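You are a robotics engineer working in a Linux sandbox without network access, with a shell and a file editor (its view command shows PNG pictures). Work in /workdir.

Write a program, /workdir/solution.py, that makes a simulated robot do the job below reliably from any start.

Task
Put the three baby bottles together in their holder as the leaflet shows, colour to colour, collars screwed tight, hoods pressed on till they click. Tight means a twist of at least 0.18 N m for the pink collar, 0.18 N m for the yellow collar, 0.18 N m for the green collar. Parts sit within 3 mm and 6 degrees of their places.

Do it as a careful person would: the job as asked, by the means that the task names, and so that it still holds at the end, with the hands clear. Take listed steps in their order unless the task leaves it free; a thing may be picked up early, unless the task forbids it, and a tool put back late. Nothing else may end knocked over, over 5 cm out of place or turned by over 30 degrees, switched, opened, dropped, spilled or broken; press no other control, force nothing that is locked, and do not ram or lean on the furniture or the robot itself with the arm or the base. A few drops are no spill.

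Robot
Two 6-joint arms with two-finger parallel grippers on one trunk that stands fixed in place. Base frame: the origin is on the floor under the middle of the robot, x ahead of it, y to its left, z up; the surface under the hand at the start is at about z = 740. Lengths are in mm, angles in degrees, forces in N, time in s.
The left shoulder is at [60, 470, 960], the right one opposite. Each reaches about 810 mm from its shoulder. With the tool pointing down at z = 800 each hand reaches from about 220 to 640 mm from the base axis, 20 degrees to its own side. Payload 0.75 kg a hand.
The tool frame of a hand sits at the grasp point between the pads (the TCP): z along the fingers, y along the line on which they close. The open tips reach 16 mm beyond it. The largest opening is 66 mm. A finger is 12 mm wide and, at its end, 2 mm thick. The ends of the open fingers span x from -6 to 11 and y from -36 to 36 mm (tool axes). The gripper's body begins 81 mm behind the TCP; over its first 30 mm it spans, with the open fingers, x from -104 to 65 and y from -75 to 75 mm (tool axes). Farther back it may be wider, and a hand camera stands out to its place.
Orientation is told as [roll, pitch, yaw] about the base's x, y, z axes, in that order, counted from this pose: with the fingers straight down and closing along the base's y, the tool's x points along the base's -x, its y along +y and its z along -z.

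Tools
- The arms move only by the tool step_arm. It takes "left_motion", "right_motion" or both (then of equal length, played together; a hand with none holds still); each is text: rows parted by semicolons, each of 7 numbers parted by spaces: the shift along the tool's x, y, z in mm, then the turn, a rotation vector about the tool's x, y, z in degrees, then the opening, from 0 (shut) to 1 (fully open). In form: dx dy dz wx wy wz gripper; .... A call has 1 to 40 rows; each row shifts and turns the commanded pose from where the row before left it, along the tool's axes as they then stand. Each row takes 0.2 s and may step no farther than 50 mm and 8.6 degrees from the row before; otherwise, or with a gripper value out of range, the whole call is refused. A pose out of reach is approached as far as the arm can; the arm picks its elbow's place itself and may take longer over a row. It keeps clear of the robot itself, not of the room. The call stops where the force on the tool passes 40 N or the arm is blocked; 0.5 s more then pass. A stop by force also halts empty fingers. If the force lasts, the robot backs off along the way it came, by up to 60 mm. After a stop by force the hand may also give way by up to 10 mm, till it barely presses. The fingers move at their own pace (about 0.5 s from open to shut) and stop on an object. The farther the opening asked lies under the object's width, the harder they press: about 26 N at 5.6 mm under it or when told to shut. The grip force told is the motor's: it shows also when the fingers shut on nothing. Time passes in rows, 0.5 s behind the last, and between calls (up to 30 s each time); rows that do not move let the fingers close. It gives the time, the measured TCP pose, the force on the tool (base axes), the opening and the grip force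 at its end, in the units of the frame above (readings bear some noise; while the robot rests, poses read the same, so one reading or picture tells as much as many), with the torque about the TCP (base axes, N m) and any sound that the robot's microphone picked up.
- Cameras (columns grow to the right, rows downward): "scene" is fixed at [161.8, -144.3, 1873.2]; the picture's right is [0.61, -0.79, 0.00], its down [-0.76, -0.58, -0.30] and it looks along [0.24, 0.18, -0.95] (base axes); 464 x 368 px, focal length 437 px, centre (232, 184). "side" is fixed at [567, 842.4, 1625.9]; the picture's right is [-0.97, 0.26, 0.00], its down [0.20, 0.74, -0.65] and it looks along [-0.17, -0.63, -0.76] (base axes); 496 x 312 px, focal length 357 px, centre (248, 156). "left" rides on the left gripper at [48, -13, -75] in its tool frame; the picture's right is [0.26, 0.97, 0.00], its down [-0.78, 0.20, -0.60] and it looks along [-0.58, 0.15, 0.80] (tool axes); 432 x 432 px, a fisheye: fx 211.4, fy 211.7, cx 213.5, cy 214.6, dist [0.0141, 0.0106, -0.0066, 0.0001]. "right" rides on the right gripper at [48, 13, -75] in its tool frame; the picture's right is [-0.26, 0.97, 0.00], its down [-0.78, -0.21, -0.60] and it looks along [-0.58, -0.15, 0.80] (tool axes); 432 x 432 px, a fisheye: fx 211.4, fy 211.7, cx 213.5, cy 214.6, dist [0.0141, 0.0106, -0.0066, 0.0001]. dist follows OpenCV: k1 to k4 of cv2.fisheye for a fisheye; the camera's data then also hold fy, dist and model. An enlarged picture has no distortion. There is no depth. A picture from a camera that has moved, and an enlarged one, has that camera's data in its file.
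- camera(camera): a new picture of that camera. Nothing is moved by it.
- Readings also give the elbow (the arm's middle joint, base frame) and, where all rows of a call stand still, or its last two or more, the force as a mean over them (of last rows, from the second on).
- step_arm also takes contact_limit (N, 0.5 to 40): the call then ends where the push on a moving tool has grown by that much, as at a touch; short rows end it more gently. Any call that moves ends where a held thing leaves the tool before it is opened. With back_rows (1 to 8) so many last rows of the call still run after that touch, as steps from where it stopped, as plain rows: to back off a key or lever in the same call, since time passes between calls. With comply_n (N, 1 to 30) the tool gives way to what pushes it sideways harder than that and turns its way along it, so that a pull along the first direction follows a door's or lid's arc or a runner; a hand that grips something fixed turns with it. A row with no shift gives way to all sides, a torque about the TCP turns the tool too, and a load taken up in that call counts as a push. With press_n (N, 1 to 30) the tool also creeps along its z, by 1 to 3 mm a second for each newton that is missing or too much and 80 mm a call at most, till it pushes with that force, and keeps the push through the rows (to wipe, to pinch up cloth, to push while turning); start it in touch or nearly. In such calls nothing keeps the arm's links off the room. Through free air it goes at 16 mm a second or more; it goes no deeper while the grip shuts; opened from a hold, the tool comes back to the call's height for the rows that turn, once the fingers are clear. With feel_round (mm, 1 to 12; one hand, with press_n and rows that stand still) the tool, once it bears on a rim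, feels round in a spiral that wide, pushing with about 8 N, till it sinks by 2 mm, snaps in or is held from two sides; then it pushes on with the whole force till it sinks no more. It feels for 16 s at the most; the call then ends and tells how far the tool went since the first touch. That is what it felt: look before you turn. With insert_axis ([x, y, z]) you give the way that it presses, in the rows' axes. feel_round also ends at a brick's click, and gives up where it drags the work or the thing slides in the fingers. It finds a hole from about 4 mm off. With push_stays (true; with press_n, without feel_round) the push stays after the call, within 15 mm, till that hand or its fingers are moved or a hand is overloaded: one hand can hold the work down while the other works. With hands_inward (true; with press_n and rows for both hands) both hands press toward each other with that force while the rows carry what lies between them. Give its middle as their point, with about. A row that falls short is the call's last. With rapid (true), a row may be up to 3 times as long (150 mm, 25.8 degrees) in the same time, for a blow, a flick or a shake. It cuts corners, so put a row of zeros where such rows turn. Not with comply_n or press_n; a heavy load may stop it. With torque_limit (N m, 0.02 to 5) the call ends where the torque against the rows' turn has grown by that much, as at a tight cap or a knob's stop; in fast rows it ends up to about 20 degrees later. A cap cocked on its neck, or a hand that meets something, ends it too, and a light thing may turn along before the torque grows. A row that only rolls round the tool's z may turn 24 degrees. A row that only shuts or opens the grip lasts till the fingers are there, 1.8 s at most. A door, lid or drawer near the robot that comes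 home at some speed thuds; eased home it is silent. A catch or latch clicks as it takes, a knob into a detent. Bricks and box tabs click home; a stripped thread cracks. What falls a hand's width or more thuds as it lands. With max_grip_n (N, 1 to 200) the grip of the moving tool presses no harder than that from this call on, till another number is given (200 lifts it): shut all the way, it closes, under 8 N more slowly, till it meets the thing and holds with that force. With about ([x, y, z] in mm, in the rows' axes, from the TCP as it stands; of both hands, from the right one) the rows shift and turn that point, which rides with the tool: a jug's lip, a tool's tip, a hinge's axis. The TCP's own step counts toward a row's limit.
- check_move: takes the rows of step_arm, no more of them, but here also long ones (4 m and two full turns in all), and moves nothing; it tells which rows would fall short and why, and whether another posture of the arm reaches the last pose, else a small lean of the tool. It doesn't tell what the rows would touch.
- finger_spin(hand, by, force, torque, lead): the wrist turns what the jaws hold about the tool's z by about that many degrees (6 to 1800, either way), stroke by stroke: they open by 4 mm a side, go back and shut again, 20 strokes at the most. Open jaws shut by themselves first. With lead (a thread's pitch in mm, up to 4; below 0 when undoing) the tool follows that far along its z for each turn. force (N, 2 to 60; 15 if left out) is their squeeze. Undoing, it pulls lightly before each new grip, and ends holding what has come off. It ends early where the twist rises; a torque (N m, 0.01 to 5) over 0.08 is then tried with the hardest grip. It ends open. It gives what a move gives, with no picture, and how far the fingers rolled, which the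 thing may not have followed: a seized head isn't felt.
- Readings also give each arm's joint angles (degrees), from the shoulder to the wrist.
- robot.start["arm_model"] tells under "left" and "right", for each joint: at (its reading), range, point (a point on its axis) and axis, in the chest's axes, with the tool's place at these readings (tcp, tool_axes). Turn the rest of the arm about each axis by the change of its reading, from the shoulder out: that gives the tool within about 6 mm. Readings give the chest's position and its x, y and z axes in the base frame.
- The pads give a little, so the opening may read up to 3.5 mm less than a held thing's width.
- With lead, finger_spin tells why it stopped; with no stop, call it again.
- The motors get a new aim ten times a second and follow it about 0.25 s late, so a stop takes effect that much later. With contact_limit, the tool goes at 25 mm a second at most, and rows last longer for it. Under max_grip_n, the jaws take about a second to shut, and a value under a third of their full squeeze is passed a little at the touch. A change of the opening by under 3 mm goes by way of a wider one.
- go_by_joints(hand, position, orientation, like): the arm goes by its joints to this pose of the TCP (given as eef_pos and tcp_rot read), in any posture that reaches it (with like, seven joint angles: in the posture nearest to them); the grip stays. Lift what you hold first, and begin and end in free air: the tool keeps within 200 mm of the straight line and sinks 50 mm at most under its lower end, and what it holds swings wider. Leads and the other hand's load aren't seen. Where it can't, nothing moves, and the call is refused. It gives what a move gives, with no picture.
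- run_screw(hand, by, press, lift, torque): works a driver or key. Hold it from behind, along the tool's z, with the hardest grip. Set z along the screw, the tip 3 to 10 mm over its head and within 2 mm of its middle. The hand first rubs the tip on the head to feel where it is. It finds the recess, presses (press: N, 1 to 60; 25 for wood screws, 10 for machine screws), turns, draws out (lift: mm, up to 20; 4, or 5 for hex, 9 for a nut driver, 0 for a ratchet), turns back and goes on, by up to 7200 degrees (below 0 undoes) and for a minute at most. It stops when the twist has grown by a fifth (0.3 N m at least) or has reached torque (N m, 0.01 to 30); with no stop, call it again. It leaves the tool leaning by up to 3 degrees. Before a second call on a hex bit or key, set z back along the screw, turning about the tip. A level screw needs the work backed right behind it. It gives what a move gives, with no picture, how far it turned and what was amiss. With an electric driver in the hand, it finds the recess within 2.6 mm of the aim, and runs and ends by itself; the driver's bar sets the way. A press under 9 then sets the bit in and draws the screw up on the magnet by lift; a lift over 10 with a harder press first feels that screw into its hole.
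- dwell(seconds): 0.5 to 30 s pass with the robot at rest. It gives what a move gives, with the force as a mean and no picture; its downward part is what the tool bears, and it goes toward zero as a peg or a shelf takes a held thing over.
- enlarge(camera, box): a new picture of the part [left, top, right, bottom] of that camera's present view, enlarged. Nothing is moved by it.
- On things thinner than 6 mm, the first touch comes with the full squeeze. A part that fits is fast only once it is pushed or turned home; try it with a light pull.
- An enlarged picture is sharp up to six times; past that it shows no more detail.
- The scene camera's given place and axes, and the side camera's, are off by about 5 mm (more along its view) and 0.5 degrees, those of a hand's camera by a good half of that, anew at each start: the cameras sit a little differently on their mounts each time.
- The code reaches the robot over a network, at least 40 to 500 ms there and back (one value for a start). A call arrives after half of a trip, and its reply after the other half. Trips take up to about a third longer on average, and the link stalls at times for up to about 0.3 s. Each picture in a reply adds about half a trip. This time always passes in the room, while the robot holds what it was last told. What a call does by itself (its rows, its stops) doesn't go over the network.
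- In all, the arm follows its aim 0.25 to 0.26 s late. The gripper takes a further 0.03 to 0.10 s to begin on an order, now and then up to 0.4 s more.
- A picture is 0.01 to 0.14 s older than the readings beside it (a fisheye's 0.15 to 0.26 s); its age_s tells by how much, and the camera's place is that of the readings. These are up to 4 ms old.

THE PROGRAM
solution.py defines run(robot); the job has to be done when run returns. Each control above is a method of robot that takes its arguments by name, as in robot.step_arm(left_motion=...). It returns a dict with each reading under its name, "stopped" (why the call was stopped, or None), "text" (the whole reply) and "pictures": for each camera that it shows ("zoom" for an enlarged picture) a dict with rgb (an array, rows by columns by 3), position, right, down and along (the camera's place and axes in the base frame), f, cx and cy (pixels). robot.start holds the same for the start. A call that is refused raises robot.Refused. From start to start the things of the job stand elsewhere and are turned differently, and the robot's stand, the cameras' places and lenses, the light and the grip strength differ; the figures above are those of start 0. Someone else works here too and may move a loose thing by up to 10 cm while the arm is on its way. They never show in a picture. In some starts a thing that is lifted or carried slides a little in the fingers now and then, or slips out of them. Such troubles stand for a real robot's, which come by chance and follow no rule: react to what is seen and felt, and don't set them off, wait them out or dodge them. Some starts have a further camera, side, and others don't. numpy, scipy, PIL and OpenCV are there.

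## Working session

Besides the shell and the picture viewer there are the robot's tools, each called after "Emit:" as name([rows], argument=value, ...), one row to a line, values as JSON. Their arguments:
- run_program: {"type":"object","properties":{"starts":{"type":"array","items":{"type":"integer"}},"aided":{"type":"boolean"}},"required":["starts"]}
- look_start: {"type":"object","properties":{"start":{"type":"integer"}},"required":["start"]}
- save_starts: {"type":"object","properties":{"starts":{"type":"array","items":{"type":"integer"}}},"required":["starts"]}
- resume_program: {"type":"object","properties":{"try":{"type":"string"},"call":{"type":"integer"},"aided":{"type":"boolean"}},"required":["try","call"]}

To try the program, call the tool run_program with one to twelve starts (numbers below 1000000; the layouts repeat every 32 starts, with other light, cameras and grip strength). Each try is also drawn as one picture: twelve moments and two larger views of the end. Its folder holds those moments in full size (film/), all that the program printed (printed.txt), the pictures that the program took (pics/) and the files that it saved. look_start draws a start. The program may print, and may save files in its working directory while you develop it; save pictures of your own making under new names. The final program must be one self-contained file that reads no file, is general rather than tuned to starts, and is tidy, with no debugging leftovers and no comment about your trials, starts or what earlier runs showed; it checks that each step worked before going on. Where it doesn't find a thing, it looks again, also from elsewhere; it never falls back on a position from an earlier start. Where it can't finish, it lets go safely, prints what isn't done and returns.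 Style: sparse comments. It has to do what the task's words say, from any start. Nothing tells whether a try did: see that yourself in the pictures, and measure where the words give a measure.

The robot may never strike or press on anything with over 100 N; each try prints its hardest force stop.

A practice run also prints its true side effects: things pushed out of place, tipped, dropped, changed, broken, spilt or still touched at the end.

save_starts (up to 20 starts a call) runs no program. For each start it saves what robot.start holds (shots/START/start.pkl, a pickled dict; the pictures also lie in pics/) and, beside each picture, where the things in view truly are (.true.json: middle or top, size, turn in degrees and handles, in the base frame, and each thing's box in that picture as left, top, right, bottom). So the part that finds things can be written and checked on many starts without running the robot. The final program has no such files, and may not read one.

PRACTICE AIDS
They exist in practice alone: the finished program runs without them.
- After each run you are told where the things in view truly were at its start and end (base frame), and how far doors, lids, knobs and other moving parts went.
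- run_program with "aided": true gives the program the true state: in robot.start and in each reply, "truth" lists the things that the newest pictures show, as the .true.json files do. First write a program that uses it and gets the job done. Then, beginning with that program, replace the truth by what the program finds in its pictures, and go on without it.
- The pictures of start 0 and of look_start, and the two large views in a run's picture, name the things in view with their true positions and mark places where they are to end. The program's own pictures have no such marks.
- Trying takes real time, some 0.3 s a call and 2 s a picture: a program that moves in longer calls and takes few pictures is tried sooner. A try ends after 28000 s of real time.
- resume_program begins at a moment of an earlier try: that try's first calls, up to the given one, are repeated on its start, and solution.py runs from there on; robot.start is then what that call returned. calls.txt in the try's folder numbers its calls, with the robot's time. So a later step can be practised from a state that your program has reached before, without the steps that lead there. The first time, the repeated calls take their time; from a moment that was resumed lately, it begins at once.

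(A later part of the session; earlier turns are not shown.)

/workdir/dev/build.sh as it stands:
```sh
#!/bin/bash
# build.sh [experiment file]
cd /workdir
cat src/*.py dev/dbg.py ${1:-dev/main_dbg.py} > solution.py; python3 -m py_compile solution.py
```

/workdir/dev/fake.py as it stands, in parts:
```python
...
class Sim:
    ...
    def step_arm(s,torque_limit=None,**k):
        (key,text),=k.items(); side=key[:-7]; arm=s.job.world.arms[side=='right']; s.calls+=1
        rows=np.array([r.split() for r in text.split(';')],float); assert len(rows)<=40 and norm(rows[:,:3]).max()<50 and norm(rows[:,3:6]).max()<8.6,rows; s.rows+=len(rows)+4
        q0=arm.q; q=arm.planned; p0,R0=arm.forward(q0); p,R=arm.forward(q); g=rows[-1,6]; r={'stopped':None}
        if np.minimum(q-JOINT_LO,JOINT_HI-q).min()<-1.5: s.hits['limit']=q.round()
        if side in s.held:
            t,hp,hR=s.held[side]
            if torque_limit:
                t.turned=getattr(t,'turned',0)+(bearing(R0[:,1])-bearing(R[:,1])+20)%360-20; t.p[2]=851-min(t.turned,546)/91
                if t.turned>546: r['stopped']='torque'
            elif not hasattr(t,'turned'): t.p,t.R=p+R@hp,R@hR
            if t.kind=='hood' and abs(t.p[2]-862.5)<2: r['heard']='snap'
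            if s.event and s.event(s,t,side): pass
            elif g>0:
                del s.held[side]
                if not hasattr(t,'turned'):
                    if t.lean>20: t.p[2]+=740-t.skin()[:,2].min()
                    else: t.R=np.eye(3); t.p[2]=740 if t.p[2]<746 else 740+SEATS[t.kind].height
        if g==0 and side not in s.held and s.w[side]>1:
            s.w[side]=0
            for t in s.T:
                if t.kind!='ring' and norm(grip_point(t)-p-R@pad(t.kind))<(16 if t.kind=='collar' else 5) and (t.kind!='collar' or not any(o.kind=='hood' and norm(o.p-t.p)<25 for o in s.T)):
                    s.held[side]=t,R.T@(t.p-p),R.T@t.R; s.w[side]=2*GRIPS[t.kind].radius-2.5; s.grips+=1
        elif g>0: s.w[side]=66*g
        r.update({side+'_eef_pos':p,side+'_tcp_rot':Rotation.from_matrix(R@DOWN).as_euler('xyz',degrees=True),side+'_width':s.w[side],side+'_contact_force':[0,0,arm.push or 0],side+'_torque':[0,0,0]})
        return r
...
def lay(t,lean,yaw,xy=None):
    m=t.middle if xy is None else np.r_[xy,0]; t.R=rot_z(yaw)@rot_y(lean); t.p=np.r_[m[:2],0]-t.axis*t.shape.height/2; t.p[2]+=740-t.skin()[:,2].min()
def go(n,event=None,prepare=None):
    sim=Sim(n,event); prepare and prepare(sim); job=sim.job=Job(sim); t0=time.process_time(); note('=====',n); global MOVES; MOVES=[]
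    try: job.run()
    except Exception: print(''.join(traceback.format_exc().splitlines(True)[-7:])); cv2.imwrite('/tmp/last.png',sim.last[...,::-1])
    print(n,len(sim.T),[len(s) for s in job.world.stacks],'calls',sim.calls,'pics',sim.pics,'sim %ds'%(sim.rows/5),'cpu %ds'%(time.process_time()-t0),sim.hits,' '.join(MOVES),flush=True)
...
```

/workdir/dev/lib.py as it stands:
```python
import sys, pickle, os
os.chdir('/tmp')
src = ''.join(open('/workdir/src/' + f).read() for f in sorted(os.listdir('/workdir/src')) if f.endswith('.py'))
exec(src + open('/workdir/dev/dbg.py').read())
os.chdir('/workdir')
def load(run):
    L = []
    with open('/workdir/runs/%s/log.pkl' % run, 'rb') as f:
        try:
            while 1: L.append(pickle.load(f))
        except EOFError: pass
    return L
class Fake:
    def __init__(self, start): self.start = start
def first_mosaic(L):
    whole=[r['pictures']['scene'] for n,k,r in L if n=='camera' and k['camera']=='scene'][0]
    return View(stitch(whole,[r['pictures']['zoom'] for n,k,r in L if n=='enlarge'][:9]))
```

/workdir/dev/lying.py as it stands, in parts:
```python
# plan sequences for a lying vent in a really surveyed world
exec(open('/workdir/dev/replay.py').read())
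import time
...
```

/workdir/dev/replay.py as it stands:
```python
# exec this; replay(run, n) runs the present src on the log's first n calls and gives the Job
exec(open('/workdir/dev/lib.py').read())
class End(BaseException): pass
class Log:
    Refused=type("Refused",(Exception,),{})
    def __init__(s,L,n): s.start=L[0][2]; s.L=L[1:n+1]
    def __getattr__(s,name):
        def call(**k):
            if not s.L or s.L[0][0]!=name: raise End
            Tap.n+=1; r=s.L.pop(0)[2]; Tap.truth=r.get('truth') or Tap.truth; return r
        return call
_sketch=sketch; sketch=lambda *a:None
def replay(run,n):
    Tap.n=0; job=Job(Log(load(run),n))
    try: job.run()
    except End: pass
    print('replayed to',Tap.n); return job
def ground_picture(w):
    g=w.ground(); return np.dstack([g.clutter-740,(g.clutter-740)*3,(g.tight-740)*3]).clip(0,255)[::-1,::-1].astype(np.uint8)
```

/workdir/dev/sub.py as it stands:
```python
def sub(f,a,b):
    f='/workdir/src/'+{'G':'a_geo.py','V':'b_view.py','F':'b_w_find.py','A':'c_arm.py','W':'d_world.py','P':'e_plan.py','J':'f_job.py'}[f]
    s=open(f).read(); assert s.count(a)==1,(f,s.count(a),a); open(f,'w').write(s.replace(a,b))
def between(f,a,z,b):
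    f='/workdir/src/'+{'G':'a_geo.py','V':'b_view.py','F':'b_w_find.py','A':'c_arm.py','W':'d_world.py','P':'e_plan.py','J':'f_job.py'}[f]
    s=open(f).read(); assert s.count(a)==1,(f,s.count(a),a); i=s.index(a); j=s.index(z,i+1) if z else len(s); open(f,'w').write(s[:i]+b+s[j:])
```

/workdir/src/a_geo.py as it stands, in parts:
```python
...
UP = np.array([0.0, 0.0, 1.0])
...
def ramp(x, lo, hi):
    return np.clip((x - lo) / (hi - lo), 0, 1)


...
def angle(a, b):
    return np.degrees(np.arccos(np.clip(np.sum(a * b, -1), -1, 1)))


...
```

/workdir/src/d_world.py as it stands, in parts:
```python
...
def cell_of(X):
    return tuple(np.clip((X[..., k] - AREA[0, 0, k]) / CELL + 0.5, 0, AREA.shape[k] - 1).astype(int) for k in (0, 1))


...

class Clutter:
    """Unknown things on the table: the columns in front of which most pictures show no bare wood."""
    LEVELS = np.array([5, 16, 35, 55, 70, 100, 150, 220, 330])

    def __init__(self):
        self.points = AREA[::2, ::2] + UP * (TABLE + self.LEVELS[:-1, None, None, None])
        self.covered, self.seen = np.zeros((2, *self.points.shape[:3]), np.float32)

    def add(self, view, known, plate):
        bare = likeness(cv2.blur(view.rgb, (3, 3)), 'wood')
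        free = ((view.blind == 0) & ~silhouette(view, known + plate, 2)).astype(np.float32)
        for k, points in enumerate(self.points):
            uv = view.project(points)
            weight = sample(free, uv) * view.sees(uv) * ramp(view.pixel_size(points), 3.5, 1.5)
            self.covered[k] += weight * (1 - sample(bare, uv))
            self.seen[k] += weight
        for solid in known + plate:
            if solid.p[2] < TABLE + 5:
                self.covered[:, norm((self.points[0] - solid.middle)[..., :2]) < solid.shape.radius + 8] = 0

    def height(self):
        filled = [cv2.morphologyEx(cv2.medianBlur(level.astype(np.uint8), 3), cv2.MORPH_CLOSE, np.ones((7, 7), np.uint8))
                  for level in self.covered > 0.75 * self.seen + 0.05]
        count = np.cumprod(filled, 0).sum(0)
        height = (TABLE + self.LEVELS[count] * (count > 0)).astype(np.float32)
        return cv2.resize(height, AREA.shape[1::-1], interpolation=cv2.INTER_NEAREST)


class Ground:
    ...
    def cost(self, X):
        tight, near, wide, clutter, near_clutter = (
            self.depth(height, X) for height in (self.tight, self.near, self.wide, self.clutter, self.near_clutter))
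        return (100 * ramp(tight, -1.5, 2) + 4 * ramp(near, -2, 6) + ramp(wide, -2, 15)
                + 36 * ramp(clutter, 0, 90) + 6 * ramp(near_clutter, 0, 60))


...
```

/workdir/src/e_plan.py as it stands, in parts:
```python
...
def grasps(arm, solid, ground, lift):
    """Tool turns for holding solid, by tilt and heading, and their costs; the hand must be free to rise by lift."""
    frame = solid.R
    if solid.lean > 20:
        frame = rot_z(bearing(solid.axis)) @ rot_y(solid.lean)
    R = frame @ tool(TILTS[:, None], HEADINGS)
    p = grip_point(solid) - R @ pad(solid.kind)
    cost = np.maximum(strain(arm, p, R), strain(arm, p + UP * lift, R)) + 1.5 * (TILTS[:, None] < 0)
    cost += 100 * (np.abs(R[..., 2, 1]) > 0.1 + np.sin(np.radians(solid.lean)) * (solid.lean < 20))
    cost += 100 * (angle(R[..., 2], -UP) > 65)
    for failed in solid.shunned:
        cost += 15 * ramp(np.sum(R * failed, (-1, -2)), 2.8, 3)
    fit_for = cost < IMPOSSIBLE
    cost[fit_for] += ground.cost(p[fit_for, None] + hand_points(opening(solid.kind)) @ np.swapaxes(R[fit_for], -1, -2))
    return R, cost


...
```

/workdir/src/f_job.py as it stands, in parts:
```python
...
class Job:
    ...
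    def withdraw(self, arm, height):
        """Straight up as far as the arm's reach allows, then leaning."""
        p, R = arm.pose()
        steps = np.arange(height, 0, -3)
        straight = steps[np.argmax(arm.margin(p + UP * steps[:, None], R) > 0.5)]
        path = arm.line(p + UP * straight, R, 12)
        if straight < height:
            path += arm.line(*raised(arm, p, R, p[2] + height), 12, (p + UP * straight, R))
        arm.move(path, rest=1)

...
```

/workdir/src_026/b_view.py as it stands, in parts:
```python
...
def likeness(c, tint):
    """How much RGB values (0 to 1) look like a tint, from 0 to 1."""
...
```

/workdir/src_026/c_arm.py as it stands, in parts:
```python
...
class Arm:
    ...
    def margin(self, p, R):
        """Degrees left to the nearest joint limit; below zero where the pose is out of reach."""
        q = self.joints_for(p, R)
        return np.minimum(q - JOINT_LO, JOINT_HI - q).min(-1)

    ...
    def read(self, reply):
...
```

View /tmp/m.png

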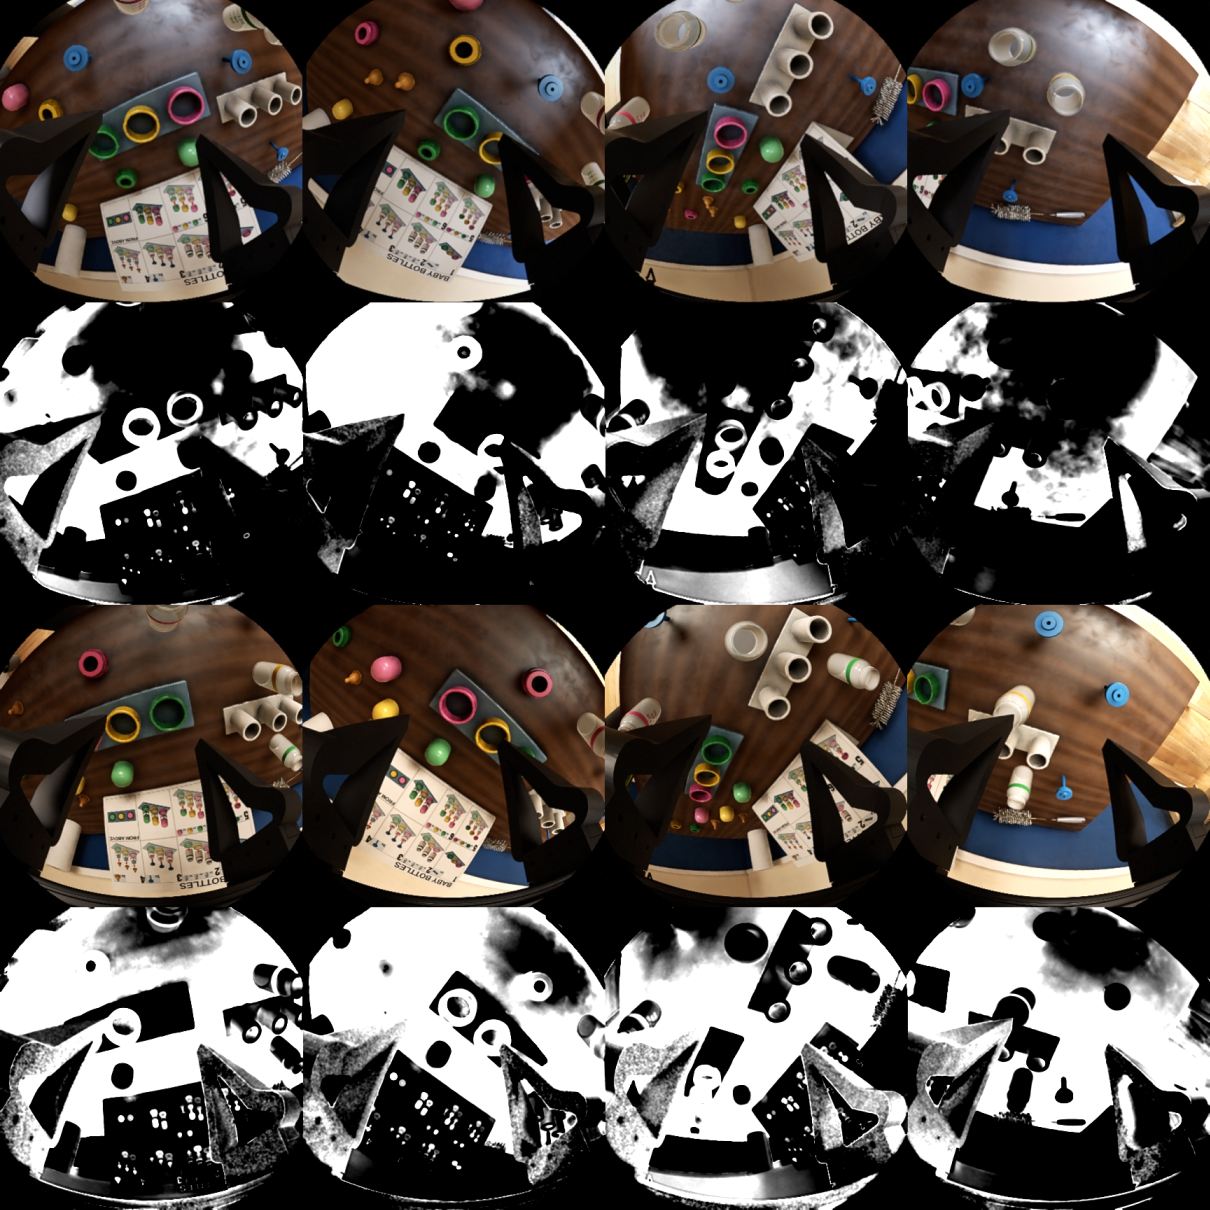

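```bash
cd /workdir && export OMP_NUM_THREADS=1 OPENBLAS_NUM_THREADS=1; python3 - <<'E'
exec(open('/workdir/dev/sub.py').read())
sub('W','''class Clutter:''','''def bare_table(view):
    """1 where the picture shows wood, and a little for the sheen that merges into it without an edge."""
    rgb = cv2.blur(view.rgb, (3, 3))
    wood, grey = likeness(rgb, 'wood'), rgb.mean(2)
    regions, count = ndimage.label(cv2.morphologyEx(grey, cv2.MORPH_GRADIENT, np.ones((3, 3))) < 0.1 * (grey + 0.1))
    share = np.r_[0, ndimage.mean(wood, regions, np.arange(1, count + 1))]
    return np.maximum(wood, 0.45 * (share > 0.2)[regions]).astype(np.float32)


class Clutter:''')
sub('W',"bare = likeness(cv2.blur(view.rgb, (3, 3)), 'wood')","bare = bare_table(view)")
E
cat > /tmp/e5.py <<'E'
exec(open('/workdir/dev/replay.py').read())
def halt(self): raise End
Job.step=halt
ims=[]
for run in sys.argv[2:]:
    job=replay(run,60); ims.append(cv2.resize(ground_picture(job.world),None,fx=0.8,fy=0.8))
cv2.imwrite(sys.argv[1],np.vstack([np.hstack(ims[i:i+3]) for i in range(0,len(ims),3)]))
E
(python3 /tmp/e5.py /tmp/a.png 026_start43 026_start46 026_start40 025_start42 026_start38 026_start44 >/dev/null & python3 /tmp/e5.py /tmp/b.png 026_start32 026_start35 026_start36 026_start45 026_start47 025_start34 > /dev/null; wait); python3 -c "
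import cv2,numpy as np
cv2.imwrite('/tmp/m.png',np.vstack([cv2.imread('/tmp/a.png'),cv2.imread('/tmp/b.png')]))"
```

```text
(no output)
```

View /tmp/m.png

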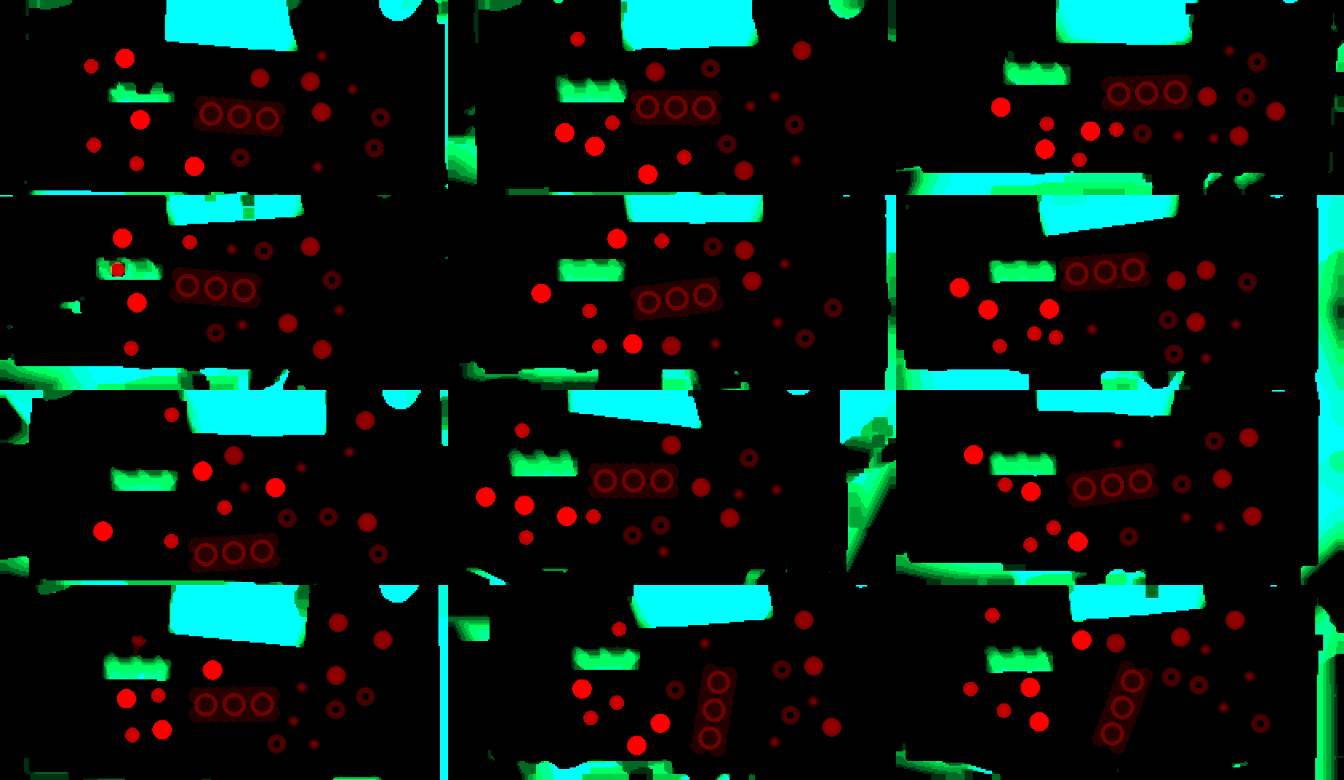

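```bash
cd /workdir && export OMP_NUM_THREADS=1 OPENBLAS_NUM_THREADS=1; (python3 dev/lying.py 026_start45 026_start46 026_start36 > /tmp/f0.txt 2>&1 & python3 dev/lying.py 026_start43 026_start44 026_start35 > /tmp/f1.txt 2>&1; wait); cat /tmp/f0.txt /tmp/f1.txt | grep -v replayed | cut -c10-
```

```text
45 [330. 465.] 0[L62:8] 45[L30:5] 90[L30:6] 135[L46:9] 180[L-75:4^ L30:6] 225[L30:9] 270[L24:6] 315[L51:7] 1.2s
45 [453. 384.] 0[L90:8^ L36:6] 45[L120:19^ L30:6] 90[L30:48] 135[L56:9] 180[L62:11] 225[L62:10] 270[L-62:25^ L24:6] 315[L30:48] 0.1s
45 [604. 451.] 0[L75:0^ L36:6] 45[L62:11] 90[L62:32] 135[L90:37^ L36:6] 180[L-90:7^ L30:6] 225[L75:36^ L36:6] 270[L75:21^ L36:6] 315[L-75:7^ L30:6] 1.2s
46 [415. 365.] 0[L90:7^ L46:6] 45[L105:7^ L30:7] 90[L75:32^ L36:6] 135[L62:11] 180[L62:11] 225[L30:7] 270[L75:31^ L41:6] 315[L105:13^ L30:7] 2.2s
46 [307. 140.] 0[L75:0^ L36:6] 45[L62:10] 90[L51:9] 135[L-75:3^ L30:6] 180[L-75:4^ L30:6] 225[L75:0^ L36:5] 270[L46:6] 315[L41:7] 1.5s
46 [676. 474.] 0[L90:3^ L46:6] 45[L90:4^ L41:7] 90[L46:109] 135[L41:7] 180[L-62:4^ L41:7] 225[L56:9] 270[L46:108] 315[L90:5^ L41:7] 2.3s
36 [368. 386.] 0[L62:11] 45[L46:7] 90[L75:2^ L36:6] 135[L75:1^ L30:6] 180[L-90:5^ L30:6] 225[L46:8] 270[L30:7] 315[L75:0^ L30:6] 1.3s
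36 [315. 458.] 0[L62:14] 45[L30:5] 90[L62:16] 135[L-105:8^ L30:6] 180[L-90:4^ L30:6] 225[L105:6^ L36:6] 270[L75:8^ L30:6] 315[L51:8] 1.2s
36 [502. 538.] 0[L90:20^ L30:6] 45[L46:49] 90[L36:48] 135[L30:7] 180[L51:11] 225[L46:14] 270[L30:48] 315[L36:49] 1.3s
43 [287. 452.] 0[L51:7] 45[L46:7] 90[L41:7] 135[L-90:5^ L36:5] 180[L-90:5^ L30:5] 225[L75:1^ L30:5] 270[L36:6] 315[L30:5] 0.1s
43 [345. 585.] 0[L36:5] 45[L30:5] 90[L30:6] 135[L75:1^ L36:5] 180[L-75:4^ L30:5] 225[L62:11] 270[L36:7] 315[L75:0^ L30:5] 1.9s
43 [591. 593.] 0[L75:1^ L36:5] 45[L75:1^ L30:5] 90[L56:9] 135[L36:6] 180[L62:11] 225[L90:3^ L30:5] 270[L62:10] 315[L75:1^ L30:5] 1.2s
44 [366. 446.] 0[L75:1^ L30:5] 45[L51:7] 90[L36:6] 135[L90:3^ L36:6] 180[L56:112] 225[L90:7^ L36:5] 270[L75:1^ L30:5] 315[L30:105] 0.1s
44 [353. 379.] 0[L51:18] 45[L90:7^ L36:6] 90[L75:1^ L36:5] 135[L-120:16^ L36:6] 180[L75:3^ L30:5] 225[L56:9] 270[L30:6] 315[L30:5] 0.1s
44 [326. 555.] 0[L51:7] 45[L30:5] 90[L36:47] 135[L-90:10^ L36:6] 180[L-105:7^ L36:6] 225[L-105:7^ L36:6] 270[L51:14] 315[L41:7] 1.1s
35 [672. 647.] 0[L105:5^ L30:7] 45[L105:5^ L30:6] 90[L30:110] 135[L56:20] 180[L-62:12^ L30:6] 225[L-62:16^ L30:6] 270[L41:108] 315[L120:30^ L30:6] 2.5s
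35 [403. 425.] 0[L75:0^ L41:6] 45[L75:1^ L41:6] 90[L36:7] 135[L46:10] 180[L62:13] 225[L30:8] 270[L30:7] 315[L75:0^ L41:6] 2.4s
35 [338. 634.] 0[L51:7] 45[L30:5] 90[L30:5] 135[L75:1^ L41:6] 180[L51:12] 225[L-75:3^ L30:6] 270[L41:8] 315[L30:6] 0.1s
```

```bash
cd /workdir && export OMP_NUM_THREADS=1 OPENBLAS_NUM_THREADS=1; python3 - <<'E'
exec(open('/workdir/dev/sub.py').read())
sub('P',"""    cost += 100 * (np.abs(R[..., 2, 1]) > 0.1 + np.sin(np.radians(solid.lean)) * (solid.lean < 20))
    cost += 100 * (angle(R[..., 2], -UP) > 65)
""","""    cost += 100 * ((np.abs(R[..., 2, 1]) > 0.45) | (angle(R[..., 2], -UP) > 65)) + 30 * R[..., 2, 1] ** 2
""")
sub('W',"""        return (100 * ramp(tight, -1.5, 2) + 4 * ramp(near, -2, 6) + ramp(wide, -2, 15)
                + 36 * ramp(clutter, 0, 90) + 6 * ramp(near_clutter, 0, 60))
""","""        buried = np.maximum(self.clutter[cell_of(X)] - X[..., 2], 0).mean(-1)
        return (100 * ramp(tight, -1.5, 2) + 4 * ramp(near, -2, 6) + ramp(wide, -2, 15)
                + 24 * ramp(clutter, 0, 70) + 22 * ramp(buried, 0, 10) + 6 * ramp(near_clutter, 0, 60))
""")
E
(python3 dev/lying.py 026_start45 026_start46  > /tmp/f0.txt 2>&1 & python3 dev/lying.py 026_start36 026_start35 > /tmp/f1.txt 2>&1; wait); cat /tmp/f0.txt /tmp/f1.txt | grep -v replayed | cut -c10-
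```

```text
45 [330. 465.] 0[L62:8] 45[L30:5] 90[L30:6] 135[L46:9] 180[L75:3^ L30:6] 225[L30:9] 270[L24:6] 315[L51:7] 1.5s
45 [453. 384.] 0[L90:8^ L36:6] 45[L105:16^ L30:6] 90[L51:20] 135[L56:9] 180[L62:11] 225[L62:10] 270[L75:16^ L36:6] 315[L90:17^ L30:6] 1.6s
45 [604. 451.] 0[L75:0^ L36:6] 45[L62:11] 90[L62:19] 135[L62:42] 180[L-90:7^ L30:6] 225[L90:34^ L30:6] 270[L-75:11^ L24:6] 315[L90:5^ L30:6] 1.9s
46 [415. 365.] 0[L90:6^ L46:6] 45[L105:7^ L30:7] 90[L41:14] 135[L51:10] 180[L56:11] 225[L30:7] 270[L62:14] 315[L90:8^ L36:6] 3.7s
46 [307. 140.] 0[L75:0^ L36:6] 45[L62:10] 90[L51:9] 135[L62:15] 180[L-75:4^ L30:6] 225[L62:11] 270[L46:6] 315[L41:7] 1.9s
46 [676. 474.] 0[L90:3^ L46:6] 45[L90:4^ L41:7] 90[L56:12] 135[L41:7] 180[L-62:4^ L41:7] 225[L56:9] 270[L90:4^ L46:6] 315[L90:3^ L41:7] 2.6s
36 [368. 386.] 0[L62:11] 45[L46:7] 90[L56:11] 135[L62:12] 180[L90:4^ L30:6] 225[L36:8] 270[L30:7] 315[L75:0^ L30:6] 1.8s
36 [315. 458.] 0[L46:9] 45[L30:5] 90[L62:11] 135[L90:4^ L30:6] 180[L-90:4^ L30:6] 225[L105:6^ L36:6] 270[L75:3^ L30:6] 315[L51:8] 1.6s
36 [502. 538.] 0[L90:20^ L30:6] 45[L46:59] 90[L62:23] 135[L30:7] 180[L51:11] 225[L51:11] 270[L75:33^ L30:6] 315[L36:59] 1.8s
35 [672. 647.] 0[L105:5^ L30:7] 45[L105:5^ L30:6] 90[L90:6^ L30:6] 135[L56:19] 180[L-62:12^ L30:6] 225[L62:17] 270[L51:11] 315[L90:4^ L46:7] 3.2s
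35 [403. 425.] 0[L75:0^ L41:6] 45[L75:1^ L41:6] 90[L36:7] 135[L46:10] 180[L62:13] 225[L30:8] 270[L30:7] 315[L75:0^ L41:6] 3.4s
35 [338. 634.] 0[L51:7] 45[L30:5] 90[L30:5] 135[L75:1^ L41:6] 180[L51:12] 225[L62:12] 270[L41:8] 315[L30:6] 0.1s
```

```bash
cd /workdir && export OMP_NUM_THREADS=1 OPENBLAS_NUM_THREADS=1; sed -i "s/s.hits\['limit'\]=q.round()/s.hits['limit']=q.round(),[f.name for f in traceback.extract_stack()[-7:-3]]/" dev/fake.py; cat > /tmp/t1.py <<'E'
import sys; args=sys.argv[1:]; __name__='x'
exec(open('/workdir/dev/fake.py').read())
def prep(spec):
    def f(sim):
        for kind,k,lean,yaw in spec: lay([t for t in sim.T if t.kind==kind][k],lean,yaw)
    return f
cases={'a':(5,[]),'b':(3,[('vent',0,75,0),('vent',1,75,180),('vent',2,75,300)]),'c':(1,[('hood',0,180,0),('teat',1,111,200)]),'d':(7,[('bottle',0,90,30),('collar',1,180,0),('hood',1,90,100)])}
for a in args: go(cases[a][0],prepare=prep(cases[a][1]))
E
(python3 /tmp/t1.py a c | uniq -c > /tmp/f0.txt 2>&1 & python3 /tmp/t1.py b d | uniq -c > /tmp/f1.txt 2>&1; wait); cat /tmp/f0.txt /tmp/f1.txt | cut -c1-420
```

```text
      1 All three bottles are assembled.
      1 5 18 [6, 6, 6] calls 400 pics 120 sim 1075s cpu 70s {'limit': (array([-37.,  64.,  11., -16.,  96.,  61.]), ['step', 'screw', 'withdraw', 'move'])} bL6 bL18 bL0 vL12 vL0 vL41 tL0 tL6 tR18 ^ tL18 cL18 (L24:120) (L24:120) (L24:120) (L24:120) (L18:55) (L18:70) cR0 ^ cL0 (L0:290) (L0:245) (L0:70) cR0 ^ cL6 (L0:290) (L6:245) (L6:70) hL30 hR0 ^ hL0 hR0 ^ hL12
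      1 Trying again: the pink hood doesn't sit right.
     19 Trying again: found no hood.
      1 Not done: fitting the pink hood.
      1 1 18 [5, 6, 6] calls 1032 pics 626 sim 4268s cpu 348s {} hL36 ^ bL0 bL12 bL6 vL6 vL0 vL12 tL18 tL0 tL62 cL24 (L0:290) (L0:246) (L0:70) cR12 ^ cL12 (L24:162) (L18:150) (L18:156) (L12:67) (L18:70) cR30 ^ cL6 (L0:290) (L6:246) (L6:70) hR0 ^ hL12 hL0 hR0 ^ hL6
      1 All three bottles are assembled.
      1 3 18 [6, 6, 6] calls 354 pics 115 sim 955s cpu 71s {} bL0 bL0 bL0 vL30 vL75 ^ vL30 vL41 tL0 tR0 ^ tL6 tL24 cL6 (L0:290) (L0:246) (L0:70) cL0 (L0:290) (L0:246) (L0:70) cR30 ^ cL0 (L0:290) (L0:246) (L0:70) hL12 hL6 hL24
      1 All three bottles are assembled.
      1 7 18 [6, 6, 6] calls 478 pics 142 sim 1327s cpu 90s {} bL12 bL12 bL51 vL12 vL12 vL24 tR0 ^ tL12 tL18 tR24 ^ tL12 cR0 ^ cL12 (L24:156) (L18:156) (L18:156) (L12:67) (L18:70) cL135 ^ cR6 ^ cL18 (L24:138) (L24:138) (L24:138) (L18:121) (L18:70) cL41 (L18:150) (L18:150) (L18:150) (L12:85) (L18:70) hR0 ^ hL12 hR24 ^ hL18 hR90 ^ hL41
```

```bash
cd /workdir && export OMP_NUM_THREADS=1 OPENBLAS_NUM_THREADS=1; python3 - <<'E'
exec(open('/workdir/dev/sub.py').read())
sub('J',"""        straight = steps[np.argmax(arm.margin(p + UP * steps[:, None], R) > 0.5)]
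""","""        straight = steps[arm.margin(p + UP * steps[:, None], R) > min(0.5, arm.margin(p, R) - 1)].max(initial=0)
""")
E
python3 dev/fake.py 5 | uniq -c | cut -c1-200; dev/build.sh; rm -rf src_027; cp -r src src_027
```

```text
      1 All three bottles are assembled.
      1 5 18 [6, 6, 6] calls 399 pics 120 sim 1075s cpu 62s {'limit': (array([-37.,  65.,  18., -16.,  89.,  63.]), ['work', 'step', 'screw', 'unhand'])} bL6 bL18 bL0 vL12 vL0 vL41 tL0 tL6 tR18 ^ tL18
```

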